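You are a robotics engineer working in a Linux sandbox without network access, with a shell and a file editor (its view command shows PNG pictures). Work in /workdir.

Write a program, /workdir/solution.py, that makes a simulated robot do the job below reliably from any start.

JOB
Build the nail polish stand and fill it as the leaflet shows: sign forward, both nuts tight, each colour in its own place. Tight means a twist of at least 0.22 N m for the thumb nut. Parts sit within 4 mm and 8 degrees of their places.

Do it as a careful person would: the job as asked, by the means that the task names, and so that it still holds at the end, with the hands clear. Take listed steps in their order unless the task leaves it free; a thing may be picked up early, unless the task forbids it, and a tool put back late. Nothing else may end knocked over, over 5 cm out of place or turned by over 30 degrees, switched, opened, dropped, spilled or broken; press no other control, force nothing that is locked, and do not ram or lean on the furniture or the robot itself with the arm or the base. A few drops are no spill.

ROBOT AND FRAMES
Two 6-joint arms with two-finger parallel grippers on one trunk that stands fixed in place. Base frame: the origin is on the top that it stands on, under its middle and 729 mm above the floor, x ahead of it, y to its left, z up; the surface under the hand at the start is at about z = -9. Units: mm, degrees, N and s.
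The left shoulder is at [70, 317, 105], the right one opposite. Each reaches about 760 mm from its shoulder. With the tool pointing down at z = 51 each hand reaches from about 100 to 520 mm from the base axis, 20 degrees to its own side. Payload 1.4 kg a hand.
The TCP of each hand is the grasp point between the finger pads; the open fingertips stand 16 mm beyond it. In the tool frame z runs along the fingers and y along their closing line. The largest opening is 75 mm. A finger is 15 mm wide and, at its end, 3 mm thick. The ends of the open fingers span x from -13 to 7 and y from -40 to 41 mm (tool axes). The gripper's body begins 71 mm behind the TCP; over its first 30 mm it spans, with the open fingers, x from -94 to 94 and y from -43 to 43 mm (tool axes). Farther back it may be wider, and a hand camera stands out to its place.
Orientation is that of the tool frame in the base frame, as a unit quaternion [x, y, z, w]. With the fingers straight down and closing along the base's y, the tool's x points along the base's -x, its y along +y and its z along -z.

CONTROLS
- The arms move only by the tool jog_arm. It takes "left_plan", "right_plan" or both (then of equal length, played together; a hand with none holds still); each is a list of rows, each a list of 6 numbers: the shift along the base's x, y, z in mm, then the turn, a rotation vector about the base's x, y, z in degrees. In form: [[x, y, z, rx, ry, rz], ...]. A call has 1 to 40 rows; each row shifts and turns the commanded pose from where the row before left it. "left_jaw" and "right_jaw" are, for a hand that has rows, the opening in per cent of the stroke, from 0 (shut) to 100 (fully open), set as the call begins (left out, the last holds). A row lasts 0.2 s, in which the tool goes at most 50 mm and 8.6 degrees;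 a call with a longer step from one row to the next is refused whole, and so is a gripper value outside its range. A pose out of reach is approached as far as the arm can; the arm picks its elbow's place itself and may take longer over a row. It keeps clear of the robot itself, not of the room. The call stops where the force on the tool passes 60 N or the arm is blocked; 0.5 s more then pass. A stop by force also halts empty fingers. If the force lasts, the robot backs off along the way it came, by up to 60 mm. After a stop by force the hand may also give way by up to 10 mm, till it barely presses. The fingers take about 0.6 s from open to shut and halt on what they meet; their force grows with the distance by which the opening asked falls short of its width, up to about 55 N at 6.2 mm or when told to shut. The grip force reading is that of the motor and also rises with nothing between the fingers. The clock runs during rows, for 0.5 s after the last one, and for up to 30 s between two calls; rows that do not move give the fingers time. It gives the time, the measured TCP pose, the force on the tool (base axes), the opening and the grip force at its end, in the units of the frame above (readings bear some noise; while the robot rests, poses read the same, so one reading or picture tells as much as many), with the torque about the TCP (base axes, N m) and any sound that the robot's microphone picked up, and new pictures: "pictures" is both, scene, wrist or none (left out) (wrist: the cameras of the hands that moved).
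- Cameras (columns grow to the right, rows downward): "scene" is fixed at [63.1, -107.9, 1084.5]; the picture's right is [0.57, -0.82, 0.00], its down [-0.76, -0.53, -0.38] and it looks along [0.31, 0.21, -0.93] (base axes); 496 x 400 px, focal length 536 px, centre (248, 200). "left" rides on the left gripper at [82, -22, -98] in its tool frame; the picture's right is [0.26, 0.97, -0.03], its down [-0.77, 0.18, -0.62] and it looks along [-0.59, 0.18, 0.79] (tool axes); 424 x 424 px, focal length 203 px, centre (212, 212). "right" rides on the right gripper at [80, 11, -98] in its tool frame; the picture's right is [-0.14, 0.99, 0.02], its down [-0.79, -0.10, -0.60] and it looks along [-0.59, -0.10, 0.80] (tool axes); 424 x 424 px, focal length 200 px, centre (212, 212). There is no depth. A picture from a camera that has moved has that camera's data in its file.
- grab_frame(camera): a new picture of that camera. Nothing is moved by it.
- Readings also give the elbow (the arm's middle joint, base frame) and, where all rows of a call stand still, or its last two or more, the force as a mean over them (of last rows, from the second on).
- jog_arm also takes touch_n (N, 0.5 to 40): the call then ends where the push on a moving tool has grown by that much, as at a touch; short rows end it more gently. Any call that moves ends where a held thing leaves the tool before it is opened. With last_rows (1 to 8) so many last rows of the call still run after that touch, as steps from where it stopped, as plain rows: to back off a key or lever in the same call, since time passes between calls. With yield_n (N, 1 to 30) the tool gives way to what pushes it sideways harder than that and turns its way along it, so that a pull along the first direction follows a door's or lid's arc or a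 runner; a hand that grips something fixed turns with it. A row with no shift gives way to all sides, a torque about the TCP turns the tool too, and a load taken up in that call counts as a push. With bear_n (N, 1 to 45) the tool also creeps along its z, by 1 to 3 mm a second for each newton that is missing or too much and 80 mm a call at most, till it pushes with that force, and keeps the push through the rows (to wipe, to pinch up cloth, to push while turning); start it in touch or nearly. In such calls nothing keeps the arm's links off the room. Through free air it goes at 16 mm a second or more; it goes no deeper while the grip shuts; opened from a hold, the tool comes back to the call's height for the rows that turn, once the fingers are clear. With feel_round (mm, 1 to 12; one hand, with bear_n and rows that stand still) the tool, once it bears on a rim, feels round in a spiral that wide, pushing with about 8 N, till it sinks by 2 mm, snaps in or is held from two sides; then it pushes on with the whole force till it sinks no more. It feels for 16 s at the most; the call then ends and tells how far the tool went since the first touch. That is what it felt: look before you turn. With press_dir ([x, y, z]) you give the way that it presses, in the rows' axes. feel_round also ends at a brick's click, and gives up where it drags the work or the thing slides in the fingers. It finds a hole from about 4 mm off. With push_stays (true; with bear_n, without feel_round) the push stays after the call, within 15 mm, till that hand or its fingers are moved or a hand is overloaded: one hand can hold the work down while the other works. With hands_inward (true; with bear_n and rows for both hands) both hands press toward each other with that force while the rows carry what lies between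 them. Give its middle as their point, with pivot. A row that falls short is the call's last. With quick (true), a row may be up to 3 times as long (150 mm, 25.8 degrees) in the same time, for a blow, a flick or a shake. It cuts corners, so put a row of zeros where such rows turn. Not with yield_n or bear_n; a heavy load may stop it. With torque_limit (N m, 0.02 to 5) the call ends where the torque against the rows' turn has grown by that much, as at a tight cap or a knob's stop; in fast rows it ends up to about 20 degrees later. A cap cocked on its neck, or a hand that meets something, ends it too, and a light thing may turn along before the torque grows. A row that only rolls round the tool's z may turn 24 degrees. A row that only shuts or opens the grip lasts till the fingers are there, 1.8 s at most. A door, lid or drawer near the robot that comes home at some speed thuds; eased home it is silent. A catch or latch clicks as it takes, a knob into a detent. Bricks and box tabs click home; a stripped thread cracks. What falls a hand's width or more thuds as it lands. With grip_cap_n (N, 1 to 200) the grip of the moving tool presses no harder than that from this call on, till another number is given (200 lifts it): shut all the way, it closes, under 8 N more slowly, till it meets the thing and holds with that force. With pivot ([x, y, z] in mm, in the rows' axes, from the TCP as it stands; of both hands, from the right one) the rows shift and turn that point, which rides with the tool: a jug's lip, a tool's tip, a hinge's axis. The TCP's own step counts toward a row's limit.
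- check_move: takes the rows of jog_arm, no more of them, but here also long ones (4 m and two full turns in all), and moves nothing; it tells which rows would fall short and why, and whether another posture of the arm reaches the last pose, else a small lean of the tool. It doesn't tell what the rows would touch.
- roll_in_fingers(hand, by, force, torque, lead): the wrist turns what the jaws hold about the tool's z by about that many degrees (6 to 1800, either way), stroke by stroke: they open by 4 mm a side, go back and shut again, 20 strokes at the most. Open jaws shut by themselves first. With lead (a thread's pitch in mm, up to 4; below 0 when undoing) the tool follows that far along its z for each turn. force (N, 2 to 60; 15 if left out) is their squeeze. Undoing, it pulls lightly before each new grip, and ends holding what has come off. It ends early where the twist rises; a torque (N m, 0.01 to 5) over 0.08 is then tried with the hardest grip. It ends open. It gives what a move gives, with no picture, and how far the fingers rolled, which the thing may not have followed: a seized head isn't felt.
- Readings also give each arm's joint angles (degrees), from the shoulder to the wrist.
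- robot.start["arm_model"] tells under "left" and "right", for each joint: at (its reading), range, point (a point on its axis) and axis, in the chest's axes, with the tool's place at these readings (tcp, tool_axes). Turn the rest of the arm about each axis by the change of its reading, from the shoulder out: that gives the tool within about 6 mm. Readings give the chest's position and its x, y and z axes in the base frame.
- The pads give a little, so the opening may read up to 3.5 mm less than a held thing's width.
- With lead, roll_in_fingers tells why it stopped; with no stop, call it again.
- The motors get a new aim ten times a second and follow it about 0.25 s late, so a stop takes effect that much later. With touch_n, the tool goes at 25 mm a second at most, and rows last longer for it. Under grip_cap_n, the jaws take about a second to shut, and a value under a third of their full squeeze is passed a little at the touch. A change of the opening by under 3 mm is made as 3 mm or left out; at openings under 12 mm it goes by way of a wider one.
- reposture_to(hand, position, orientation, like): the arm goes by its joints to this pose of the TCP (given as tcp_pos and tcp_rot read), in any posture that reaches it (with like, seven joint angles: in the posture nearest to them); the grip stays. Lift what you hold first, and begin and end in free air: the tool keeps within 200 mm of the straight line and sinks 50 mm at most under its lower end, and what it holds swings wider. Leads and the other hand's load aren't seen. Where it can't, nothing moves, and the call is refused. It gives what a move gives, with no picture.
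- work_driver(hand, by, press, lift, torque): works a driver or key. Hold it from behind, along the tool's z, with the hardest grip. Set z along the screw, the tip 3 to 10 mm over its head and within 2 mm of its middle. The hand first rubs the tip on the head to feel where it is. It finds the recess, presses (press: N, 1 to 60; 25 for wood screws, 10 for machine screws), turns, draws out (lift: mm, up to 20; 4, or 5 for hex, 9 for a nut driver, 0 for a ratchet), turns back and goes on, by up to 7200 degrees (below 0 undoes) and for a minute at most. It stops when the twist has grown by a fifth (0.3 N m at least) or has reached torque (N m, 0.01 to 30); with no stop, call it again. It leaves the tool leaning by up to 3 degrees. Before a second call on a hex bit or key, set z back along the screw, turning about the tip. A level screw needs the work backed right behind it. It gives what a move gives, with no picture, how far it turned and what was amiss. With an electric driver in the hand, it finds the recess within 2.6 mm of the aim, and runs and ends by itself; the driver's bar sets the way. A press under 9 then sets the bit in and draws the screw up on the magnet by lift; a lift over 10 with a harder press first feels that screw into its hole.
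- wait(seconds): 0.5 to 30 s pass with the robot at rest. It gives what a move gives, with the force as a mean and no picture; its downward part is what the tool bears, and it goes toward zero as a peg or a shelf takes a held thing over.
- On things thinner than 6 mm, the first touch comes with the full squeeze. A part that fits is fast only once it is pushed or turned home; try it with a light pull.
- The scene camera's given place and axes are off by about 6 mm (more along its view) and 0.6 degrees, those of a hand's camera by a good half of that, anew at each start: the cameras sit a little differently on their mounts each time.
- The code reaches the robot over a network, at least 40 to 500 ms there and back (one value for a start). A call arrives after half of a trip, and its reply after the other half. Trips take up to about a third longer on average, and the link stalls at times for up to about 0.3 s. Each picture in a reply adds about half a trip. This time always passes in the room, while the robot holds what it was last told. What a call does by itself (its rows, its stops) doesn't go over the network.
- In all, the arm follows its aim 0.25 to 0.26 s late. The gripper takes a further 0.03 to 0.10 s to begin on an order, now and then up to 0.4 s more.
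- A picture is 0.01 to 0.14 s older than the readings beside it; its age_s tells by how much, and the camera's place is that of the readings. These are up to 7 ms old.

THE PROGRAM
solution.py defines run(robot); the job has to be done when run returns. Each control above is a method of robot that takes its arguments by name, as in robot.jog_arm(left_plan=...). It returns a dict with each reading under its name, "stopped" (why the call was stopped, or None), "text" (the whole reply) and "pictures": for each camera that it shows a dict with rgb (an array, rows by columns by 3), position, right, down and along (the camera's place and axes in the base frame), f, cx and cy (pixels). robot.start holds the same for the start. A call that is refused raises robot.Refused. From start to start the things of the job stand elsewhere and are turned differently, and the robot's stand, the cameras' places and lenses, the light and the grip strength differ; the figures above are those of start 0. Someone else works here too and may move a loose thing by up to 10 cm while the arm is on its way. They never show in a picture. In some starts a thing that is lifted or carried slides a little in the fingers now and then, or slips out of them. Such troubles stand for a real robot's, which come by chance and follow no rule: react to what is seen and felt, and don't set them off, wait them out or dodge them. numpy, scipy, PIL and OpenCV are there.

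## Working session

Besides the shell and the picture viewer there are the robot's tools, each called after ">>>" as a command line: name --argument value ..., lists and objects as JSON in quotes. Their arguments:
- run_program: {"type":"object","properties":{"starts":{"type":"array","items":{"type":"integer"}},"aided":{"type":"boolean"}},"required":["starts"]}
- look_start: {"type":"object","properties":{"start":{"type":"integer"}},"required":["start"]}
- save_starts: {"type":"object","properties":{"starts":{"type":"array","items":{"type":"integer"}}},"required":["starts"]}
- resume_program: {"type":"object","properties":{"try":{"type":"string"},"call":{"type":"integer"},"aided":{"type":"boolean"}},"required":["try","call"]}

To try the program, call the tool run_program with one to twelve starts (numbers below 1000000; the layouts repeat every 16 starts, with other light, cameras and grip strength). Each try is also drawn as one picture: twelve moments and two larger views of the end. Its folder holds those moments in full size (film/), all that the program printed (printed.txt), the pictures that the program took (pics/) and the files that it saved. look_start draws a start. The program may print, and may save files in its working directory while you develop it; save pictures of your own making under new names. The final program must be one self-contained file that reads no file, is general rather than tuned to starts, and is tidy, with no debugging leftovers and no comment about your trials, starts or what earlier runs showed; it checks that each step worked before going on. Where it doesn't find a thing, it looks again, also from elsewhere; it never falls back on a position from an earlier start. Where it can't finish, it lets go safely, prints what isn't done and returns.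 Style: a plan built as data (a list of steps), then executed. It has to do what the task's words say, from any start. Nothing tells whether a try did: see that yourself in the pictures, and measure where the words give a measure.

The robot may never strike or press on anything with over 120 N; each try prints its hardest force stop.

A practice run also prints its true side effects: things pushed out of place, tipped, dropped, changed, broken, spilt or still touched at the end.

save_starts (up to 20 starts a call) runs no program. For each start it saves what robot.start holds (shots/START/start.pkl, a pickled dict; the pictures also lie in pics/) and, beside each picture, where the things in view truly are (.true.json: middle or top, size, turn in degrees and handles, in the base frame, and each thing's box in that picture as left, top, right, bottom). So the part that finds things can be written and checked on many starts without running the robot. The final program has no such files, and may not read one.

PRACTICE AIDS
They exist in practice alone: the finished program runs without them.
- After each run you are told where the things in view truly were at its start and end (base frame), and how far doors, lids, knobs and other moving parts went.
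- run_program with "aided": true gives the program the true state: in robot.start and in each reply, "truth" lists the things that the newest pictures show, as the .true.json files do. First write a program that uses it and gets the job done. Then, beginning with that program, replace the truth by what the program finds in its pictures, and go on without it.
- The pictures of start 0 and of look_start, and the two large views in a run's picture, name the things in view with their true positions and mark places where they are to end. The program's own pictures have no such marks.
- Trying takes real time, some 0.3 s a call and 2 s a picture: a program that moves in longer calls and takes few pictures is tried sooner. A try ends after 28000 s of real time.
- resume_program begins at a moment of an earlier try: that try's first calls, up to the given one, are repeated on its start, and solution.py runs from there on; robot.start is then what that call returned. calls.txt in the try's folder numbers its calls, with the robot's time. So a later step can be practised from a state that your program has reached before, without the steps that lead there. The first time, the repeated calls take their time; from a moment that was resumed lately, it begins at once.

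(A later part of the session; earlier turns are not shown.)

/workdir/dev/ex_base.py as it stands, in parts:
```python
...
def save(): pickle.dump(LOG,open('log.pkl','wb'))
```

```bash
cd /workdir; cmp solution.py dev/final_043.py && echo same; grep -h "# DEV" src/*.py | sed 's/^ *//' | cut -c1-150; ls runs | tail -1
```

```text
same
log("fr", self.side[0], *self.q, *(commands[-1] - self.q), *self.friction.way, *(path[-1] - self.q), *(path[-1] - passed[max(len(passed) - 4, 0)]), fi
log("travel", self.side, goal, len(waypoints))  # DEV
log("NOWAY", self.side)  # DEV
log("  settle", difference(self.tool, T))  # DEV
show(self.scene, shots[-1:])  # DEV
log("search", name, spot)  # DEV
log("found", thing.name, (inv(scene.base.T) @ thing.T)[:3, 3], thing.T[:3, 2], share(scene.support.get(thing, (0, 0))))  # DEV
log("SLIP", slip)  # DEV
log("leaflet", name_colours(seen[0], IN_PRINT), seen[0].round(2).tolist(), file="leaflet.txt")  # DEV
log("hops", [(h.arm.side, round(h.cost, 1), h.grip.T[:3, 3], h.grip.T[:3, 2], (inv(self.scene.base.T) @ h.goal)[:3, 3]) for h in best[1]])  # DEV
log("gripped", arm.width, self.drive.reply[arm.side + "_finger_force"], difference(arm.tool, at_grip()))  # DEV
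log("released", difference(thing.T, T))  # DEV
log("set down", difference(arm.tool @ thing.T, goal))  # DEV
log("peck", (miss @ hop.goal[:3, :3]).ravel(), difference(arm.tool @ thing.T, entering())[3:], aim, press)  # DEV
log("home", left, difference(arm.tool @ thing.T, seat @ hop.leave.turn))  # DEV
log("stroke", ease, arm.side, grip.T[:3, 2], first)  # DEV
log("nut", (inv(low) @ nut.T)[:3, 3])  # DEV
log("twist", angle, twists[-1], yaw_of(scene.base.T) - yaw, arm.width, self.drive.command[arm.side] - arm.q)  # DEV
log("idle", idles[-1], arm.width, self.drive.reply[arm.side + "_finger_force"])  # DEV
log("nut", (inv(low) @ nut.T)[:3, 3])  # DEV
log("inspect", colour, self.colours[bottle.seat], difference(bottle.T, scene.on_stand(*bottle.seat))[:3])  # DEV
log("sweep", arm.side, apply(inv(self.scene.bench), thing.middle), shift @ self.scene.bench[:3, :3], T[:3, 2])  # DEV
checkpoint(worker)  # DEV
log("STEP", step.words)  # DEV
log("FAILED", trouble, "" if isinstance(trouble, (Failed, robot.Refused)) else traceback.format_exc())  # DEV
steps = steps[:3]  # DEV
import time  # DEV
log("base", np.array(list(merits.values())))  # DEV
log("apart", difference(*seen.values()))  # DEV
log("found", name, (inv(self.base.T) @ thing.T)[:3, 3], rotvec(inv(self.base.T) @ thing.T))  # DEV
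log("stand", good, total, file="stand.txt")  # DEV
log("STAND", difference(self.base.T, before), [fit[0] for fit in fits])  # DEV
log("lettering", front, back)  # DEV
if len(fits) > 1: log("ALIGN", shot.side, np.array([fit[0] for fit in fits]), total)  # DEV
log("track" if best[1] is not None else "LOST", thing.name, difference(thing.T, before), best[0], total)  # DEV
log("CENTRE", offset)  # DEV
else: log("RESEAT", thing.name, difference(thing.T, before), share(support))  # DEV
record(self, shots, thing, sigma)  # DEV
if covered: log("COVERED", thing.name)  # DEV
show(self, shots)  # DEV
042_start244
```

>>> run_program --starts '[255,256,257,258,259,260,261,262,265,268,269,270]'

```text
start 255: the program ran to its end; ended at 1883 s after 898 calls; force stops 0; side effects: none; picture: runs/043_start255/film.png
truly, at the start (base frame, mm): stepped side middle [426.0, 102.0, 87.0], turned -15.0 degrees; stepped side middle [506.0, 87.0, 87.0], turned -10.0 degrees; polish shelf middle [232.0, -267.0, 21.0], turned 80.0 degrees; polish shelf middle [308.0, -288.0, 21.0], turned -97.0 degrees; polish shelf middle [370.0, -321.0, 21.0], turned 80.0 degrees; header sign middle [417.0, -339.0, 36.0], turned -102.0 degrees; display polish bottle middle [514.0, 422.0, 40.0], turned -104.0 degrees; display polish bottle middle [382.0, 289.0, 40.0], turned -113.0 degrees; display polish bottle middle [498.0, 202.0, 40.0], turned 7.0 degrees; display polish bottle middle [308.0, 338.0, 40.0], turned -81.0 degrees; display polish bottle middle [548.0, 292.0, 40.0], turned 5.0 degrees; display polish bottle middle [303.0, 292.0, 40.0], turned 104.0 degrees; display polish bottle middle [447.0, 359.0, 40.0], turned 145.0 degrees; display polish bottle middle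 [319.0, 462.0, 40.0], turned -34.0 degrees; display polish bottle middle [360.0, 401.0, 40.0], turned 107.0 degrees; display polish bottle middle [464.0, 426.0, 40.0], turned -5.0 degrees
truly, at the end (base frame, mm): stepped side middle [330.0, 230.0, 103.0], turned -100.0 degrees; stepped side middle [294.0, 33.0, 103.0], turned -100.0 degrees; polish shelf middle [303.0, 133.0, 78.0], turned 80.0 degrees; polish shelf middle [260.0, 141.0, 53.0], turned -100.0 degrees; polish shelf middle [346.0, 125.0, 103.0], turned -100.0 degrees; header sign middle [378.0, 120.0, 188.0], turned -100.0 degrees; display polish bottle middle [272.0, 206.0, 86.0], turned -129.0 degrees; display polish bottle middle [265.0, 163.0, 86.0], turned -70.0 degrees; display polish bottle middle [257.0, 118.0, 86.0], turned 46.0 degrees; display polish bottle middle [249.0, 74.0, 86.0], turned -100.0 degrees; display polish bottle middle [315.0, 199.0, 111.0], turned 0.0 degrees; display polish bottle middle [307.0, 154.0, 111.0], turned 104.0 degrees; display polish bottle middle [299.0, 110.0, 111.0], turned 126.0 degrees; display polish bottle middle [291.0, 66.0, 111.0], turned -79.0 degrees; display polish bottle middle [358.0, 191.0, 136.0], turned 81.0 degrees; display polish bottle middle [350.0, 146.0, 136.0], turned -23.0 degrees
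A nut is tight at 0.42 N m.
A nut is tight at 0.42 N m.
The stand is built and filled.

start 256: the program ran to its end; ended at 3182 s after 1452 calls; force stops 0; side effects: none; picture: runs/043_start256/film.png
truly, at the start (base frame, mm): stepped side middle [393.0, 267.0, 92.0], turned 12.0 degrees; stepped side middle [424.0, 255.0, 85.0], turned 6.0 degrees; polish shelf middle [303.0, -195.0, 18.0], turned 98.0 degrees; polish shelf middle [383.0, -162.0, 18.0], turned 95.0 degrees; polish shelf middle [473.0, -143.0, 18.0], turned -82.0 degrees; header sign middle [545.0, -130.0, 34.0], turned -89.0 degrees; display polish bottle middle [393.0, 384.0, 37.0], turned 37.0 degrees; display polish bottle middle [327.0, 475.0, 37.0], turned 44.0 degrees; display polish bottle middle [358.0, 523.0, 37.0], turned 131.0 degrees; display polish bottle middle [236.0, 484.0, 37.0], turned 154.0 degrees; display polish bottle middle [323.0, 433.0, 37.0], turned -95.0 degrees; display polish bottle middle [117.0, 440.0, 37.0], turned 28.0 degrees; display polish bottle middle [396.0, 479.0, 37.0], turned -54.0 degrees; display polish bottle middle [114.0, 395.0, 37.0], turned -89.0 degrees; display polish bottle middle [245.0, 559.0, 37.0], turned 115.0 degrees; display polish bottle middle [281.0, 419.0, 37.0], turned 127.0 degrees
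truly, at the end (base frame, mm): stepped side middle [227.0, 342.0, 101.0], turned -78.0 degrees; stepped side middle [269.0, 146.0, 101.0], turned -78.0 degrees; polish shelf middle [195.0, 233.0, 50.0], turned 102.0 degrees; polish shelf middle [239.0, 242.0, 75.0], turned 102.0 degrees; polish shelf middle [282.0, 251.0, 100.0], turned -78.0 degrees; header sign middle [313.0, 258.0, 185.0], turned -78.0 degrees; display polish bottle middle [182.0, 299.0, 83.0], turned 91.0 degrees; display polish bottle middle [190.0, 254.0, 83.0], turned 45.0 degrees; display polish bottle middle [201.0, 210.0, 83.0], turned 110.0 degrees; display polish bottle middle [209.0, 167.0, 83.0], turned 128.0 degrees; display polish bottle middle [226.0, 307.0, 108.0], turned -86.0 degrees; display polish bottle middle [234.0, 263.0, 108.0], turned -69.0 degrees; display polish bottle middle [244.0, 219.0, 108.0], turned -68.0 degrees; display polish bottle middle [253.0, 175.0, 108.0], turned 103.0 degrees; display polish bottle middle [268.0, 316.0, 133.0], turned 84.0 degrees; display polish bottle middle [277.0, 273.0, 133.0], turned 176.0 degrees
Trying to find the parts: a side is nowhere to be seen.
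A nut is tight at 0.50 N m.
A nut is tight at 0.43 N m.
Trying to fill pocket 4 of the middle row: the left hand does not get there.
Trying to fill pocket 4 of the middle row: left hand would fall short: row 6 (row 6: the arm would meet the robot's body; short by 6.0 mm and 0.0 degrees; no clear posture reaches the last pose from here; it does with the tool turned by [-28.0, 0.0, 11.0] degrees about the base axes).
Trying to fill pocket 4 of the middle row: left hand would fall short: row 5 (row 5: the arm would meet the robot's body; short by 6.0 mm and 0.0 degrees; no clear posture reaches the last pose from here; it does with the tool turned by [-30.0, -3.0, 1.0] degrees about the base axes).
Trying to fill pocket 1 of the front row: the bottle does not go in.
Trying to fill pocket 1 of the front row: the bottle does not go in.
Trying to fill pocket 2 of the front row: the bottle does not go in.
The stand is built and filled.

start 257: the program ran to its end; ended at 1965 s after 920 calls; force stops 0; side effects: none; picture: runs/043_start257/film.png
truly, at the start (base frame, mm): stepped side middle [454.0, 74.0, 86.0], turned -3.0 degrees; stepped side middle [499.0, 85.0, 86.0], turned -1.0 degrees; polish shelf middle [280.0, -342.0, 19.0], turned 87.0 degrees; polish shelf middle [345.0, -339.0, 19.0], turned 85.0 degrees; polish shelf middle [420.0, -359.0, 19.0], turned -100.0 degrees; header sign middle [498.0, -334.0, 35.0], turned -92.0 degrees; display polish bottle middle [325.0, 376.0, 38.0], turned 25.0 degrees; display polish bottle middle [510.0, 189.0, 38.0], turned 59.0 degrees; display polish bottle middle [419.0, 401.0, 38.0], turned 88.0 degrees; display polish bottle middle [506.0, 398.0, 38.0], turned -159.0 degrees; display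 polish bottle middle [523.0, 327.0, 38.0], turned 104.0 degrees; display polish bottle middle [240.0, 385.0, 38.0], turned -114.0 degrees; display polish bottle middle [452.0, 221.0, 38.0], turned 69.0 degrees; display polish bottle middle [437.0, 331.0, 38.0], turned 110.0 degrees; display polish bottle middle [313.0, 326.0, 38.0], turned 169.0 degrees; display polish bottle middle [424.0, 261.0, 38.0], turned 107.0 degrees
truly, at the end (base frame, mm): stepped side middle [324.0, 193.0, 102.0], turned -95.0 degrees; stepped side middle [306.0, -6.0, 102.0], turned -95.0 degrees; polish shelf middle [262.0, 98.0, 51.0], turned -95.0 degrees; polish shelf middle [306.0, 94.0, 76.0], turned -95.0 degrees; polish shelf middle [350.0, 90.0, 101.0], turned 85.0 degrees; header sign middle [382.0, 88.0, 187.0], turned -95.0 degrees; display polish bottle middle [268.0, 164.0, 84.0], turned 11.0 degrees; display polish bottle middle [263.0, 120.0, 84.0], turned 88.0 degrees; display polish bottle middle [259.0, 75.0, 84.0], turned 69.0 degrees; display polish bottle middle [255.0, 30.0, 84.0], turned -172.0 degrees; display polish bottle middle [313.0, 162.0, 109.0], turned 76.0 degrees; display polish bottle middle [308.0, 116.0, 109.0], turned -161.0 degrees; display polish bottle middle [304.0, 71.0, 109.0], turned 126.0 degrees; display polish bottle middle [299.0, 26.0, 109.0], turned 94.0 degrees; display polish bottle middle [357.0, 157.0, 134.0], turned 150.0 degrees; display polish bottle middle [353.0, 112.0, 134.0], turned 121.0 degrees
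A nut is tight at 0.38 N m.
A nut is tight at 0.47 N m.
The stand is built and filled.

start 258: the program ran to its end; ended at 1870 s after 918 calls; force stops 0; side effects: none; picture: runs/043_start258/film.png
truly, at the start (base frame, mm): stepped side middle [425.0, 160.0, 89.0], turned -1.0 degrees; stepped side middle [464.0, 155.0, 89.0], turned -5.0 degrees; polish shelf middle [248.0, -273.0, 23.0], turned 79.0 degrees; polish shelf middle [339.0, -264.0, 23.0], turned 90.0 degrees; polish shelf middle [397.0, -281.0, 23.0], turned 87.0 degrees; header sign middle [474.0, -249.0, 38.0], turned 84.0 degrees; display polish bottle middle [203.0, 467.0, 42.0], turned -100.0 degrees; display polish bottle middle [327.0, 371.0, 42.0], turned 144.0 degrees; display polish bottle middle [241.0, 400.0, 42.0], turned 133.0 degrees; display polish bottle middle [197.0, 396.0, 42.0], turned 66.0 degrees; display polish bottle middle [325.0, 412.0, 42.0], turned 108.0 degrees; display polish bottle middle [430.0, 439.0, 42.0], turned -79.0 degrees; display polish bottle middle [378.0, 489.0, 42.0], turned -1.0 degrees; display polish bottle middle [397.0, 340.0, 42.0], turned -164.0 degrees; display polish bottle middle [495.0, 375.0, 42.0], turned 99.0 degrees; display polish bottle middle [374.0, 409.0, 42.0], turned -38.0 degrees
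truly, at the end (base frame, mm): stepped side middle [291.0, 274.0, 105.0], turned -91.0 degrees; stepped side middle [286.0, 74.0, 105.0], turned -91.0 degrees; polish shelf middle [235.0, 175.0, 55.0], turned 89.0 degrees; polish shelf middle [279.0, 174.0, 80.0], turned 89.0 degrees; polish shelf middle [324.0, 173.0, 105.0], turned 89.0 degrees; header sign middle [356.0, 173.0, 190.0], turned -91.0 degrees; display polish bottle middle [237.0, 242.0, 88.0], turned -162.0 degrees; display polish bottle middle [235.0, 197.0, 88.0], turned 128.0 degrees; display polish bottle middle [235.0, 151.0, 88.0], turned 130.0 degrees; display polish bottle middle [233.0, 106.0, 88.0], turned -2.0 degrees; display polish bottle middle [280.0, 241.0, 113.0], turned 120.0 degrees; display polish bottle middle [279.0, 196.0, 113.0], turned -98.0 degrees; display polish bottle middle [278.0, 151.0, 113.0], turned -28.0 degrees; display polish bottle middle [277.0, 106.0, 113.0], turned -148.0 degrees; display polish bottle middle [326.0, 240.0, 138.0], turned 88.0 degrees; display polish bottle middle [325.0, 195.0, 138.0], turned -67.0 degrees
Trying to fit the left side: right hand would fall short: row 9, 10, 11 (row 9: the arm would meet the other arm; short by 7.0 mm and 0.0 degrees; no clear posture reaches the last pose from here; it does with the tool turned by [0.0, 15.0, 1.0] degrees about the base axes).
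A nut is tight at 0.38 N m.
A nut is tight at 0.38 N m.
The stand is built and filled.

start 259: the program ran to its end; ended at 2104 s after 911 calls; force stops 0; side effects: none; picture: runs/043_start259/film.png
truly, at the start (base frame, mm): stepped side middle [397.0, 107.0, 84.0], turned 2.0 degrees; stepped side middle [456.0, 115.0, 84.0], turned 4.0 degrees; polish shelf middle [285.0, -308.0, 18.0], turned 88.0 degrees; polish shelf middle [354.0, -331.0, 18.0], turned -97.0 degrees; polish shelf middle [433.0, -319.0, 18.0], turned 92.0 degrees; header sign middle [496.0, -296.0, 33.0], turned 100.0 degrees; display polish bottle middle [421.0, 449.0, 37.0], turned 19.0 degrees; display polish bottle middle [387.0, 262.0, 37.0], turned 64.0 degrees; display polish bottle middle [262.0, 391.0, 37.0], turned 27.0 degrees; display polish bottle middle [405.0, 353.0, 37.0], turned 90.0 degrees; display polish bottle middle [454.0, 294.0, 37.0], turned 118.0 degrees; display polish bottle middle [180.0, 295.0, 37.0], turned 128.0 degrees; display polish bottle middle [340.0, 421.0, 37.0], turned 58.0 degrees; display polish bottle middle [317.0, 376.0, 37.0], turned 2.0 degrees; display polish bottle middle [266.0, 284.0, 37.0], turned -1.0 degrees; display polish bottle middle [460.0, 380.0, 37.0], turned 24.0 degrees
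truly, at the end (base frame, mm): stepped side middle [272.0, 220.0, 100.0], turned -88.0 degrees; stepped side middle [280.0, 20.0, 100.0], turned -88.0 degrees; polish shelf middle [223.0, 119.0, 50.0], turned -88.0 degrees; polish shelf middle [311.0, 121.0, 100.0], turned 92.0 degrees; polish shelf middle [267.0, 120.0, 75.0], turned -88.0 degrees; header sign middle [343.0, 122.0, 185.0], turned -88.0 degrees; display polish bottle middle [220.0, 185.0, 83.0], turned -20.0 degrees; display polish bottle middle [222.0, 141.0, 83.0], turned -56.0 degrees; display polish bottle middle [224.0, 97.0, 83.0], turned 14.0 degrees; display polish bottle middle [224.0, 51.0, 83.0], turned 84.0 degrees; display polish bottle middle [265.0, 187.0, 108.0], turned 107.0 degrees; display polish bottle middle [267.0, 143.0, 108.0], turned 95.0 degrees; display polish bottle middle [268.0, 97.0, 108.0], turned 22.0 degrees; display polish bottle middle [269.0, 53.0, 108.0], turned -15.0 degrees; display polish bottle middle [309.0, 188.0, 133.0], turned 39.0 degrees; display polish bottle middle [310.0, 143.0, 133.0], turned 12.0 degrees
Trying to fit the right side: the side slipped in the fingers.
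A nut is tight at 0.49 N m.
A nut is tight at 0.56 N m.
The stand is built and filled.

start 260: the program ran to its end; ended at 1919 s after 877 calls; force stops 0; side effects: none; picture: runs/043_start260/film.png
truly, at the start (base frame, mm): stepped side middle [489.0, 43.0, 85.0], turned -12.0 degrees; stepped side middle [534.0, 53.0, 85.0], turned -7.0 degrees; polish shelf middle [271.0, -344.0, 19.0], turned 83.0 degrees; polish shelf middle [344.0, -353.0, 19.0], turned 83.0 degrees; polish shelf middle [421.0, -350.0, 19.0], turned 88.0 degrees; header sign middle [476.0, -392.0, 34.0], turned 85.0 degrees; display polish bottle middle [485.0, 181.0, 38.0], turned -102.0 degrees; display polish bottle middle [356.0, 398.0, 38.0], turned 111.0 degrees; display polish bottle middle [480.0, 338.0, 38.0], turned 117.0 degrees; display polish bottle middle [327.0, 312.0, 38.0], turned -161.0 degrees; display polish bottle middle [487.0, 380.0, 38.0], turned 25.0 degrees; display polish bottle middle [562.0, 261.0, 38.0], turned -157.0 degrees; display polish bottle middle [519.0, 159.0, 38.0], turned 104.0 degrees; display polish bottle middle [466.0, 274.0, 38.0], turned -105.0 degrees; display polish bottle middle [406.0, 242.0, 38.0], turned 33.0 degrees; display polish bottle middle [420.0, 373.0, 38.0], turned 94.0 degrees
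truly, at the end (base frame, mm): stepped side middle [350.0, 187.0, 101.0], turned -97.0 degrees; stepped side middle [326.0, -11.0, 101.0], turned -97.0 degrees; polish shelf middle [328.0, 89.0, 76.0], turned -97.0 degrees; polish shelf middle [285.0, 95.0, 51.0], turned -97.0 degrees; polish shelf middle [372.0, 83.0, 101.0], turned -97.0 degrees; header sign middle [404.0, 79.0, 186.0], turned -97.0 degrees; display polish bottle middle [293.0, 161.0, 84.0], turned -22.0 degrees; display polish bottle middle [287.0, 118.0, 84.0], turned 77.0 degrees; display polish bottle middle [282.0, 72.0, 84.0], turned 104.0 degrees; display polish bottle middle [276.0, 27.0, 84.0], turned -173.0 degrees; display polish bottle middle [337.0, 155.0, 109.0], turned 30.0 degrees; display polish bottle middle [331.0, 110.0, 109.0], turned -167.0 degrees; display polish bottle middle [325.0, 66.0, 109.0], turned 150.0 degrees; display polish bottle middle [319.0, 21.0, 109.0], turned -102.0 degrees; display polish bottle middle [381.0, 150.0, 134.0], turned 52.0 degrees; display polish bottle middle [375.0, 105.0, 134.0], turned -117.0 degrees
A nut is tight at 0.40 N m.
A nut is tight at 0.46 N m.
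Trying to check the filled stand: a bottle is not in its place.
The stand is built and filled.

start 261: the program ran to its end; ended at 1651 s after 915 calls; force stops 0; side effects: none; picture: runs/043_start261/film.png
truly, at the start (base frame, mm): stepped side middle [440.0, 62.0, 87.0], turned -12.0 degrees; stepped side middle [520.0, 51.0, 87.0], turned -12.0 degrees; polish shelf middle [229.0, -306.0, 21.0], turned 83.0 degrees; polish shelf middle [304.0, -344.0, 21.0], turned 70.0 degrees; polish shelf middle [375.0, -345.0, 21.0], turned 72.0 degrees; header sign middle [453.0, -346.0, 36.0], turned 70.0 degrees; display polish bottle middle [528.0, 168.0, 40.0], turned -57.0 degrees; display polish bottle middle [309.0, 432.0, 40.0], turned -167.0 degrees; display polish bottle middle [349.0, 300.0, 40.0], turned 128.0 degrees; display polish bottle middle [512.0, 208.0, 40.0], turned 175.0 degrees; display polish bottle middle [469.0, 182.0, 40.0], turned -152.0 degrees; display polish bottle middle [289.0, 321.0, 40.0], turned 119.0 degrees; display polish bottle middle [453.0, 396.0, 40.0], turned 30.0 degrees; display polish bottle middle [444.0, 282.0, 40.0], turned -119.0 degrees; display polish bottle middle [527.0, 295.0, 40.0], turned 13.0 degrees; display polish bottle middle [417.0, 324.0, 40.0], turned -42.0 degrees
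truly, at the end (base frame, mm): stepped side middle [348.0, 201.0, 103.0], turned -102.0 degrees; stepped side middle [307.0, 5.0, 103.0], turned -102.0 degrees; polish shelf middle [361.0, 95.0, 103.0], turned 78.0 degrees; polish shelf middle [275.0, 114.0, 53.0], turned 78.0 degrees; polish shelf middle [318.0, 105.0, 78.0], turned 78.0 degrees; header sign middle [393.0, 89.0, 188.0], turned -101.0 degrees; display polish bottle middle [289.0, 179.0, 86.0], turned -23.0 degrees; display polish bottle middle [281.0, 136.0, 86.0], turned 155.0 degrees; display polish bottle middle [271.0, 91.0, 86.0], turned 112.0 degrees; display polish bottle middle [261.0, 47.0, 86.0], turned -171.0 degrees; display polish bottle middle [332.0, 171.0, 111.0], turned -26.0 degrees; display polish bottle middle [322.0, 126.0, 111.0], turned 94.0 degrees; display polish bottle middle [314.0, 82.0, 111.0], turned 16.0 degrees; display polish bottle middle [304.0, 38.0, 111.0], turned -128.0 degrees; display polish bottle middle [376.0, 162.0, 136.0], turned -14.0 degrees; display polish bottle middle [367.0, 117.0, 136.0], turned -69.0 degrees
A nut is tight at 0.43 N m.
A nut is tight at 0.39 N m.
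Trying to check the filled stand: a bottle is not in its place.
The stand is built and filled.

start 262: the program ran to its end; ended at 1660 s after 878 calls; force stops 0; side effects: none; picture: runs/043_start262/film.png
truly, at the start (base frame, mm): stepped side middle [409.0, 164.0, 86.0], turned 5.0 degrees; stepped side middle [475.0, 170.0, 86.0], turned 5.0 degrees; polish shelf middle [295.0, -288.0, 19.0], turned 104.0 degrees; polish shelf middle [369.0, -267.0, 19.0], turned 95.0 degrees; polish shelf middle [445.0, -274.0, 19.0], turned 88.0 degrees; header sign middle [503.0, -283.0, 35.0], turned 85.0 degrees; display polish bottle middle [435.0, 480.0, 38.0], turned -116.0 degrees; display polish bottle middle [447.0, 397.0, 38.0], turned -122.0 degrees; display polish bottle middle [253.0, 410.0, 38.0], turned -98.0 degrees; display polish bottle middle [181.0, 334.0, 38.0], turned -96.0 degrees; display polish bottle middle [403.0, 286.0, 38.0], turned 113.0 degrees; display polish bottle middle [374.0, 487.0, 38.0], turned -142.0 degrees; display polish bottle middle [434.0, 344.0, 38.0], turned 162.0 degrees; display polish bottle middle [340.0, 324.0, 38.0], turned 46.0 degrees; display polish bottle middle [166.0, 472.0, 38.0], turned 122.0 degrees; display polish bottle middle [337.0, 401.0, 38.0], turned -56.0 degrees
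truly, at the end (base frame, mm): stepped side middle [262.0, 263.0, 102.0], turned -85.0 degrees; stepped side middle [280.0, 63.0, 102.0], turned -85.0 degrees; polish shelf middle [218.0, 158.0, 51.0], turned -85.0 degrees; polish shelf middle [262.0, 162.0, 76.0], turned 95.0 degrees; polish shelf middle [306.0, 166.0, 101.0], turned -85.0 degrees; header sign middle [338.0, 170.0, 187.0], turned -85.0 degrees; display polish bottle middle [212.0, 225.0, 84.0], turned -143.0 degrees; display polish bottle middle [216.0, 182.0, 84.0], turned -137.0 degrees; display polish bottle middle [220.0, 135.0, 84.0], turned -134.0 degrees; display polish bottle middle [223.0, 90.0, 84.0], turned -143.0 degrees; display polish bottle middle [256.0, 230.0, 109.0], turned -175.0 degrees; display polish bottle middle [260.0, 184.0, 109.0], turned -172.0 degrees; display polish bottle middle [264.0, 139.0, 109.0], turned 171.0 degrees; display polish bottle middle [268.0, 94.0, 109.0], turned 122.0 degrees; display polish bottle middle [301.0, 232.0, 134.0], turned 17.0 degrees; display polish bottle middle [305.0, 188.0, 134.0], turned -29.0 degrees
A nut is tight at 0.43 N m.
A nut is tight at 0.43 N m.
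The stand is built and filled.

start 265: the program ran to its end; ended at 2211 s after 1004 calls; force stops 0; side effects: none; picture: runs/043_start265/film.png
truly, at the start (base frame, mm): stepped side middle [427.0, 223.0, 92.0], turned 5.0 degrees; stepped side middle [484.0, 228.0, 92.0], turned 5.0 degrees; polish shelf middle [298.0, -216.0, 26.0], turned 101.0 degrees; polish shelf middle [375.0, -213.0, 26.0], turned -81.0 degrees; polish shelf middle [445.0, -199.0, 26.0], turned 93.0 degrees; header sign middle [530.0, -198.0, 41.0], turned 81.0 degrees; display polish bottle middle [374.0, 377.0, 45.0], turned 177.0 degrees; display polish bottle middle [469.0, 383.0, 45.0], turned 143.0 degrees; display polish bottle middle [456.0, 556.0, 45.0], turned -24.0 degrees; display polish bottle middle [192.0, 608.0, 11.0], turned -1.0 degrees; display polish bottle middle [394.0, 428.0, 45.0], turned -166.0 degrees; display polish bottle middle [259.0, 417.0, 45.0], turned 139.0 degrees; display polish bottle middle [203.0, 433.0, 45.0], turned 175.0 degrees; display polish bottle middle [242.0, 469.0, 45.0], turned -57.0 degrees; display polish bottle middle [392.0, 531.0, 45.0], turned 116.0 degrees; display polish bottle middle [300.0, 525.0, 45.0], turned -15.0 degrees
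truly, at the end (base frame, mm): stepped side middle [281.0, 324.0, 108.0], turned -86.0 degrees; stepped side middle [297.0, 124.0, 108.0], turned -86.0 degrees; polish shelf middle [236.0, 219.0, 57.0], turned 95.0 degrees; polish shelf middle [324.0, 226.0, 107.0], turned -86.0 degrees; polish shelf middle [280.0, 223.0, 82.0], turned 94.0 degrees; header sign middle [356.0, 228.0, 193.0], turned -85.0 degrees; display polish bottle middle [230.0, 286.0, 90.0], turned -167.0 degrees; display polish bottle middle [233.0, 241.0, 90.0], turned 150.0 degrees; display polish bottle middle [237.0, 197.0, 90.0], turned -60.0 degrees; display polish bottle middle [240.0, 153.0, 90.0], turned 14.0 degrees; display polish bottle middle [276.0, 289.0, 115.0], turned 175.0 degrees; display polish bottle middle [278.0, 244.0, 115.0], turned 122.0 degrees; display polish bottle middle [281.0, 200.0, 115.0], turned 116.0 degrees; display polish bottle middle [284.0, 154.0, 115.0], turned -95.0 degrees; display polish bottle middle [320.0, 293.0, 140.0], turned 70.0 degrees; display polish bottle middle [322.0, 248.0, 140.0], turned -32.0 degrees
A nut is tight at 0.39 N m.
A nut is tight at 0.39 N m.
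Trying to fill pocket 4 of the front row: a bottle is not where it was.
The stand is built and filled.

start 268: the program ran to its end; ended at 1824 s after 930 calls; force stops 0; side effects: none; picture: runs/043_start268/film.png
truly, at the start (base frame, mm): stepped side middle [428.0, 129.0, 85.0], turned -3.0 degrees; stepped side middle [484.0, 103.0, 85.0], turned -9.0 degrees; polish shelf middle [282.0, -290.0, 18.0], turned 95.0 degrees; polish shelf middle [361.0, -310.0, 18.0], turned 97.0 degrees; polish shelf middle [434.0, -289.0, 18.0], turned 87.0 degrees; header sign middle [483.0, -298.0, 34.0], turned 84.0 degrees; display polish bottle middle [516.0, 358.0, 37.0], turned 106.0 degrees; display polish bottle middle [213.0, 305.0, 37.0], turned -154.0 degrees; display polish bottle middle [518.0, 277.0, 37.0], turned 117.0 degrees; display polish bottle middle [377.0, 346.0, 37.0], turned 86.0 degrees; display polish bottle middle [416.0, 303.0, 37.0], turned -82.0 degrees; display polish bottle middle [468.0, 294.0, 37.0], turned -25.0 degrees; display polish bottle middle [343.0, 429.0, 37.0], turned 168.0 degrees; display polish bottle middle [383.0, 450.0, 37.0], turned 160.0 degrees; display polish bottle middle [488.0, 242.0, 37.0], turned 82.0 degrees; display polish bottle middle [502.0, 450.0, 37.0], turned 3.0 degrees
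truly, at the end (base frame, mm): stepped side middle [314.0, 234.0, 101.0], turned -92.0 degrees; stepped side middle [305.0, 35.0, 101.0], turned -93.0 degrees; polish shelf middle [300.0, 135.0, 75.0], turned -93.0 degrees; polish shelf middle [256.0, 137.0, 50.0], turned -93.0 degrees; polish shelf middle [345.0, 133.0, 100.0], turned -92.0 degrees; header sign middle [377.0, 132.0, 186.0], turned -92.0 degrees; display polish bottle middle [260.0, 205.0, 83.0], turned 86.0 degrees; display polish bottle middle [257.0, 160.0, 83.0], turned 161.0 degrees; display polish bottle middle [256.0, 114.0, 83.0], turned 133.0 degrees; display polish bottle middle [253.0, 70.0, 83.0], turned 69.0 degrees; display polish bottle middle [304.0, 202.0, 108.0], turned -69.0 degrees; display polish bottle middle [302.0, 157.0, 108.0], turned -15.0 degrees; display polish bottle middle [300.0, 112.0, 108.0], turned 135.0 degrees; display polish bottle middle [297.0, 67.0, 108.0], turned 129.0 degrees; display polish bottle middle [348.0, 199.0, 133.0], turned 110.0 degrees; display polish bottle middle [347.0, 154.0, 133.0], turned 24.0 degrees
A nut is tight at 0.44 N m.
A nut is tight at 0.46 N m.
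The stand is built and filled.

start 269: the program ran to its end; ended at 2116 s after 1025 calls; force stops 0; side effects: none; picture: runs/043_start269/film.png
truly, at the start (base frame, mm): stepped side middle [388.0, 262.0, 92.0], turned 14.0 degrees; stepped side middle [448.0, 278.0, 92.0], turned 14.0 degrees; polish shelf middle [343.0, -194.0, 26.0], turned 104.0 degrees; polish shelf middle [418.0, -169.0, 26.0], turned 104.0 degrees; polish shelf middle [479.0, -170.0, 26.0], turned 101.0 degrees; header sign middle [558.0, -151.0, 41.0], turned 90.0 degrees; display polish bottle middle [342.0, 449.0, 45.0], turned 128.0 degrees; display polish bottle middle [263.0, 501.0, 45.0], turned -147.0 degrees; display polish bottle middle [388.0, 436.0, 45.0], turned -21.0 degrees; display polish bottle middle [187.0, 492.0, 45.0], turned -34.0 degrees; display polish bottle middle [210.0, 421.0, 45.0], turned 54.0 degrees; display polish bottle middle [289.0, 644.0, 12.0], turned 17.0 degrees; display polish bottle middle [253.0, 417.0, 45.0], turned 69.0 degrees; display polish bottle middle [240.0, 558.0, 45.0], turned 20.0 degrees; display polish bottle middle [122.0, 395.0, 45.0], turned -65.0 degrees; display polish bottle middle [155.0, 540.0, 45.0], turned -176.0 degrees
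truly, at the end (base frame, mm): stepped side middle [228.0, 337.0, 108.0], turned -76.0 degrees; stepped side middle [277.0, 143.0, 108.0], turned -76.0 degrees; polish shelf middle [201.0, 227.0, 58.0], turned 104.0 degrees; polish shelf middle [243.0, 237.0, 83.0], turned 104.0 degrees; polish shelf middle [286.0, 248.0, 108.0], turned 104.0 degrees; header sign middle [317.0, 256.0, 193.0], turned -75.0 degrees; display polish bottle middle [185.0, 292.0, 91.0], turned 129.0 degrees; display polish bottle middle [196.0, 248.0, 91.0], turned -174.0 degrees; display polish bottle middle [206.0, 205.0, 91.0], turned -20.0 degrees; display polish bottle middle [218.0, 161.0, 91.0], turned -76.0 degrees; display polish bottle middle [228.0, 303.0, 116.0], turned -176.0 degrees; display polish bottle middle [237.0, 260.0, 116.0], turned 70.0 degrees; display polish bottle middle [250.0, 216.0, 116.0], turned -134.0 degrees; display polish bottle middle [260.0, 171.0, 116.0], turned 60.0 degrees; display polish bottle middle [270.0, 313.0, 141.0], turned -9.0 degrees; display polish bottle middle [281.0, 269.0, 141.0], turned -166.0 degrees
Trying to fit the left side: the right arm has no free way.
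Trying to fit the left side: the right arm has no free way.
A nut is tight at 0.45 N m.
A nut is tight at 0.51 N m.
The stand is built and filled.

start 270: the program ran to its end; ended at 1886 s after 981 calls; force stops 0; side effects: none; picture: runs/043_start270/film.png
truly, at the start (base frame, mm): stepped side middle [383.0, 256.0, 90.0], turned 12.0 degrees; stepped side middle [444.0, 269.0, 90.0], turned 12.0 degrees; polish shelf middle [334.0, -200.0, 24.0], turned 109.0 degrees; polish shelf middle [391.0, -158.0, 24.0], turned 107.0 degrees; polish shelf middle [467.0, -160.0, 24.0], turned 102.0 degrees; header sign middle [526.0, -157.0, 39.0], turned -79.0 degrees; display polish bottle middle [356.0, 376.0, 43.0], turned 100.0 degrees; display polish bottle middle [309.0, 423.0, 43.0], turned 127.0 degrees; display polish bottle middle [228.0, 488.0, 43.0], turned -164.0 degrees; display polish bottle middle [130.0, 535.0, 43.0], turned -101.0 degrees; display polish bottle middle [351.0, 575.0, 43.0], turned 91.0 degrees; display polish bottle middle [296.0, 558.0, 43.0], turned 42.0 degrees; display polish bottle middle [171.0, 534.0, 43.0], turned 102.0 degrees; display polish bottle middle [196.0, 398.0, 43.0], turned 76.0 degrees; display polish bottle middle [231.0, 436.0, 43.0], turned 17.0 degrees; display polish bottle middle [370.0, 435.0, 43.0], turned 3.0 degrees
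truly, at the end (base frame, mm): stepped side middle [226.0, 338.0, 106.0], turned -78.0 degrees; stepped side middle [267.0, 142.0, 106.0], turned -78.0 degrees; polish shelf middle [196.0, 230.0, 56.0], turned 102.0 degrees; polish shelf middle [239.0, 239.0, 81.0], turned 102.0 degrees; polish shelf middle [282.0, 247.0, 106.0], turned 102.0 degrees; header sign middle [312.0, 254.0, 191.0], turned -78.0 degrees; display polish bottle middle [182.0, 297.0, 89.0], turned -159.0 degrees; display polish bottle middle [190.0, 252.0, 89.0], turned 175.0 degrees; display polish bottle middle [201.0, 209.0, 89.0], turned 147.0 degrees; display polish bottle middle [210.0, 165.0, 89.0], turned 161.0 degrees; display polish bottle middle [226.0, 305.0, 114.0], turned -166.0 degrees; display polish bottle middle [235.0, 260.0, 114.0], turned 65.0 degrees; display polish bottle middle [243.0, 217.0, 114.0], turned 11.0 degrees; display polish bottle middle [252.0, 172.0, 114.0], turned 54.0 degrees; display polish bottle middle [267.0, 312.0, 139.0], turned 103.0 degrees; display polish bottle middle [277.0, 269.0, 139.0], turned 38.0 degrees
A nut is tight at 0.38 N m.
A nut is tight at 0.41 N m.
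The stand is built and filled.
```

```bash
cd /workdir && ls runs | tail -20 && cmp solution.py dev/final_043.py && ls runs/043_start256 && ls runs/043_start256/pics | tail -20
```

```text
041_start241
041_start244
041_start246
041_start247
041_start248
041_start250
041_start253
042_start244
043_start255
043_start256
043_start257
043_start258
043_start259
043_start260
043_start261
043_start262
043_start265
043_start268
043_start269
043_start270
calls.txt
film
film.png
pics
printed.txt
solution.py
912_left.json
912_left.png
912_right.json
912_right.png
932_left.json
932_left.png
932_right.json
932_right.png
953_left.json
953_left.png
953_right.json
953_right.png
973_left.json
973_left.png
973_right.json
973_right.png
993_left.json
993_left.png
993_right.json
993_right.png
```

```bash
cd /workdir && for s in 255 256 257 258 259 260 261 262 265 268 269 270; do echo == $s; ls runs/043_start$s/pics | grep png | sort -n | tail -8 | tr '\n' ' '; echo; ls runs/043_start$s/pics | grep png | sort -n | head -14 | tr '\n' ' '; echo; ls runs/043_start$s/film | tr '\n' ' '; echo; done; ls dev
```

```text
== 255
946_left.png 946_right.png 947_left.png 947_right.png 952_left.png 952_right.png 956_left.png 960_right.png 
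000_left.png 000_right.png 000_scene.png 004_left.png 004_right.png 007_left.png 007_right.png 009_left.png 009_right.png 012_left.png 012_right.png 015_left.png 015_right.png 017_left.png 
00_0s.png 01_78s.png 02_113s.png 03_184s.png 04_295s.png 05_464s.png 06_639s.png 07_881s.png 08_1090s.png 09_1345s.png 10_1578s.png 11_1883s.png 
== 256
1510_left.png 1510_right.png 1511_left.png 1511_right.png 1515_left.png 1515_right.png 1519_left.png 1523_right.png 
000_left.png 000_right.png 000_scene.png 004_left.png 004_right.png 007_left.png 007_right.png 009_left.png 009_right.png 012_left.png 012_right.png 015_left.png 015_right.png 017_left.png 
00_0s.png 01_74s.png 02_173s.png 03_275s.png 04_438s.png 05_837s.png 06_1040s.png 07_1425s.png 08_1751s.png 09_2151s.png 10_2956s.png 11_3182s.png 
== 257
967_left.png 967_right.png 968_left.png 968_right.png 972_left.png 972_right.png 977_left.png 981_right.png 
000_left.png 000_right.png 000_scene.png 004_left.png 004_right.png 007_left.png 007_right.png 009_left.png 009_right.png 012_left.png 012_right.png 015_left.png 015_right.png 017_left.png 
00_0s.png 01_85s.png 02_126s.png 03_207s.png 04_338s.png 05_467s.png 06_717s.png 07_933s.png 08_1151s.png 09_1420s.png 10_1659s.png 11_1965s.png 
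== 258
966_left.png 966_right.png 967_left.png 967_right.png 971_left.png 971_right.png 975_left.png 979_right.png 
000_left.png 000_right.png 000_scene.png 004_left.png 004_right.png 007_left.png 007_right.png 009_left.png 009_right.png 012_left.png 012_right.png 015_left.png 015_right.png 017_left.png 
00_0s.png 01_78s.png 02_115s.png 03_197s.png 04_310s.png 05_432s.png 06_665s.png 07_863s.png 08_1066s.png 09_1314s.png 10_1533s.png 11_1870s.png 
== 259
960_left.png 960_right.png 961_left.png 961_right.png 965_left.png 965_right.png 969_left.png 973_right.png 
000_left.png 000_right.png 000_scene.png 004_left.png 004_right.png 007_left.png 007_right.png 009_left.png 009_right.png 012_left.png 012_right.png 015_left.png 015_right.png 017_left.png 
00_0s.png 01_57s.png 02_118s.png 03_209s.png 04_327s.png 05_516s.png 06_710s.png 07_977s.png 08_1207s.png 09_1490s.png 10_1743s.png 11_2104s.png 
== 260
917_left.png 917_right.png 921_left.png 921_right.png 925_left.png 929_right.png 934_left.png 938_right.png 
000_left.png 000_right.png 000_scene.png 004_left.png 004_right.png 007_left.png 007_right.png 009_left.png 009_right.png 012_left.png 012_right.png 015_left.png 015_right.png 017_left.png 
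00_0s.png 01_84s.png 02_118s.png 03_207s.png 04_324s.png 05_454s.png 06_698s.png 07_907s.png 08_1116s.png 09_1373s.png 10_1604s.png 11_1919s.png 
== 261
949_left.png 949_right.png 953_left.png 957_right.png 961_left.png 965_right.png 969_left.png 973_right.png 
000_left.png 000_right.png 000_scene.png 004_left.png 004_right.png 007_left.png 007_right.png 009_left.png 009_right.png 012_left.png 012_right.png 015_left.png 015_right.png 017_left.png 
00_0s.png 01_38s.png 02_117s.png 03_172s.png 04_277s.png 05_388s.png 06_602s.png 07_829s.png 08_1025s.png 09_1201s.png 10_1480s.png 11_1651s.png 
== 262
924_left.png 924_right.png 925_left.png 925_right.png 929_left.png 929_right.png 933_left.png 937_right.png 
000_left.png 000_right.png 000_scene.png 004_left.png 004_right.png 007_left.png 007_right.png 009_left.png 009_right.png 012_left.png 012_right.png 015_left.png 015_right.png 017_left.png 
00_0s.png 01_74s.png 02_114s.png 03_188s.png 04_266s.png 05_414s.png 06_577s.png 07_835s.png 08_978s.png 09_1214s.png 10_1421s.png 11_1660s.png 
== 265
1050_left.png 1050_right.png 1051_left.png 1051_right.png 1055_left.png 1055_right.png 1061_left.png 1065_right.png 
000_left.png 000_right.png 000_scene.png 004_left.png 004_right.png 007_left.png 007_right.png 009_left.png 009_right.png 012_left.png 012_right.png 015_left.png 015_right.png 017_left.png 
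00_0s.png 01_85s.png 02_138s.png 03_228s.png 04_354s.png 05_559s.png 06_768s.png 07_1056s.png 08_1302s.png 09_1605s.png 10_1880s.png 11_2211s.png 
== 268
977_left.png 977_right.png 978_left.png 978_right.png 982_left.png 982_right.png 986_left.png 991_right.png 
000_left.png 000_right.png 000_scene.png 004_left.png 004_right.png 007_left.png 007_right.png 009_left.png 009_right.png 012_left.png 012_right.png 015_left.png 015_right.png 017_left.png 
00_0s.png 01_79s.png 02_114s.png 03_189s.png 04_305s.png 05_428s.png 06_660s.png 07_863s.png 08_1068s.png 09_1316s.png 10_1539s.png 11_1824s.png 
== 269
1074_left.png 1074_right.png 1075_left.png 1075_right.png 1080_left.png 1080_right.png 1084_left.png 1088_right.png 
000_left.png 000_right.png 000_scene.png 004_left.png 004_right.png 007_left.png 007_right.png 009_left.png 009_right.png 012_left.png 012_right.png 015_left.png 015_right.png 017_left.png 
00_0s.png 01_81s.png 02_134s.png 03_198s.png 04_317s.png 05_502s.png 06_774s.png 07_1004s.png 08_1237s.png 09_1445s.png 10_1782s.png 11_2116s.png 
== 270
1028_left.png 1028_right.png 1029_left.png 1029_right.png 1033_left.png 1033_right.png 1037_left.png 1041_right.png 
000_left.png 000_right.png 000_scene.png 004_left.png 004_right.png 007_left.png 007_right.png 009_left.png 009_right.png 012_left.png 012_right.png 015_left.png 015_right.png 017_left.png 
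00_0s.png 01_76s.png 02_121s.png 03_200s.png 04_293s.png 05_468s.png 06_641s.png 07_924s.png 08_1081s.png 09_1335s.png 10_1561s.png 11_1886s.png 
btodo.pkl
bz.py
c1.py
c2.py
c3.py
c4.py
c5.py
c6.py
c7.py
cal0.py
d1.py
d2.py
d3.py
d4.py
d5.py
d6.py
d7.py
e1.py
e2.py
e3.py
e4.py
e5.py
e6.py
e7.py
e8.py
ed.py
ex6.py
ex_base.py
f1.py
f2.py
f3.py
f4.py
f5.py
final.py
final_043.py
fitk.py
g1.py
g2.py
g3.py
geo.py
geo2.py
geo3.py
h6.py
k1.py
k2.py
k3.py
k4.py
l1.py
l2.py
l3.py
l4.py
lg.sh
lib.py
lp.sh
m1.py
m10.py
m11.py
m12.py
m13.py
m14.py
m15.py
m16.py
m17.py
m18.py
m19.py
m2.py
m20.py
m21.py
m22.py
m23.py
m24.py
m25.py
m26.py
m27.py
m3.py
m4.py
m5.py
m6.py
m7.py
m8.py
m9.py
mem.py
mk.sh
n1.py
n2.py
n3.py
n4.py
n5.py
n6.py
n7.py
ov.py
p1.py
prelude.py
pshapes.py
r1.py
sfm.py
th.py
tw.py
u.py
zoom.py
```

View /workdir/runs/043_start256/film.png

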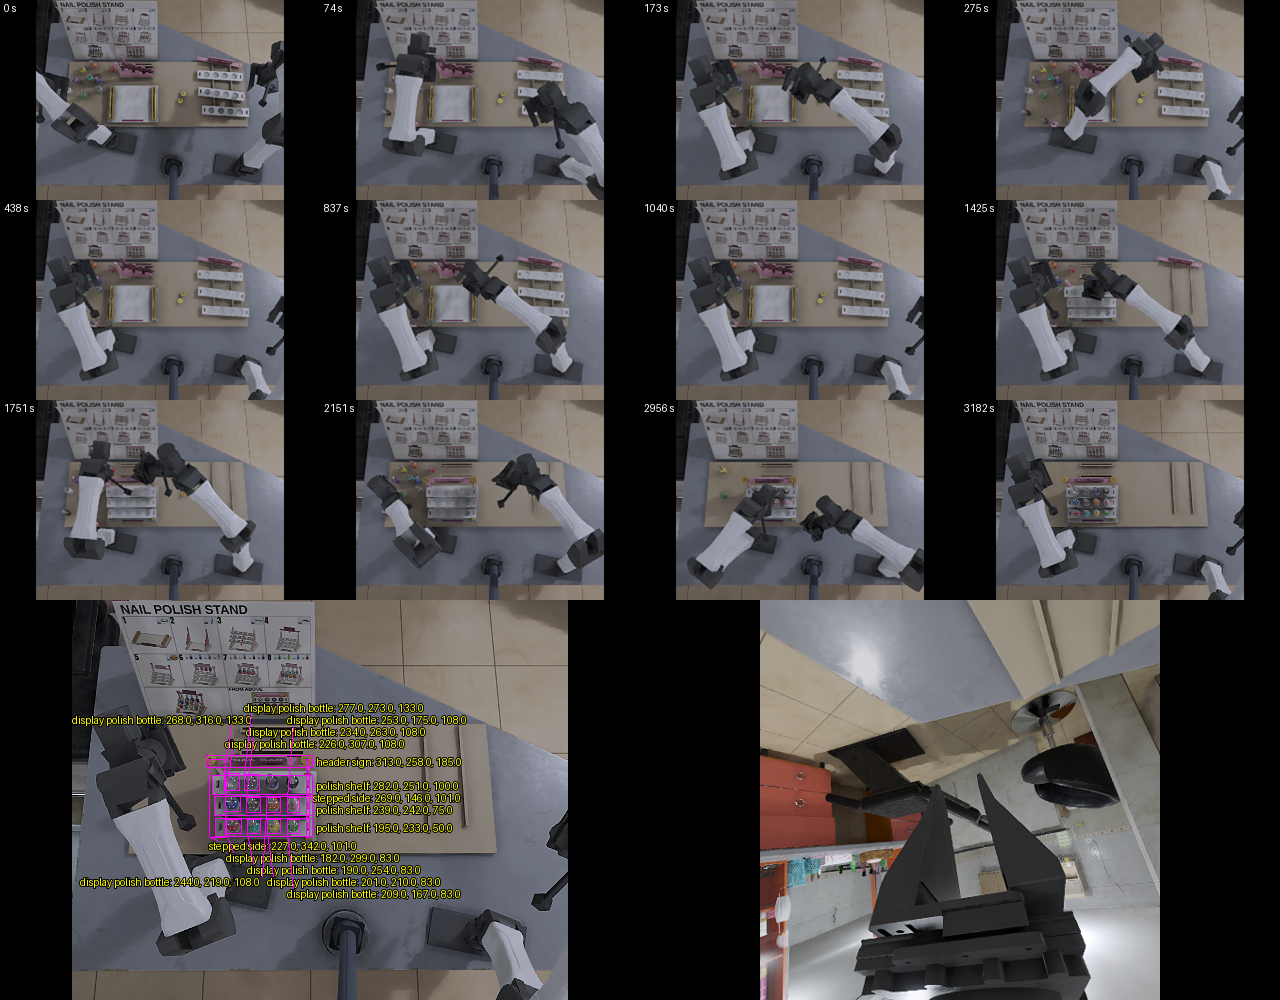

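```bash
cd /workdir && cat > dev/v43.py <<'E'
import sys,glob,os,re
from PIL import Image, ImageDraw
def last(s,side,k=1):
    fs=sorted(glob.glob(f'runs/043_start{s}/pics/*_{side}.png'),key=lambda f:int(os.path.basename(f).split('_')[0]))
    return fs[-k]
ss=sys.argv[2:]
W=636
im=Image.new('RGB',(W*2,W*len(ss)))
for i,s in enumerate(ss):
    for j,side in enumerate(['left','right']):
        f=last(s,side)
        a=Image.open(f).convert('RGB').resize((W,W),Image.LANCZOS)
        ImageDraw.Draw(a).text((4,4),f'{s} {os.path.basename(f)}',fill=(255,255,0))
        im.paste(a,(j*W,i*W))
im.save(sys.argv[1])
E
python dev/v43.py /tmp/a.png 256 260
```

```text
(no output)
```

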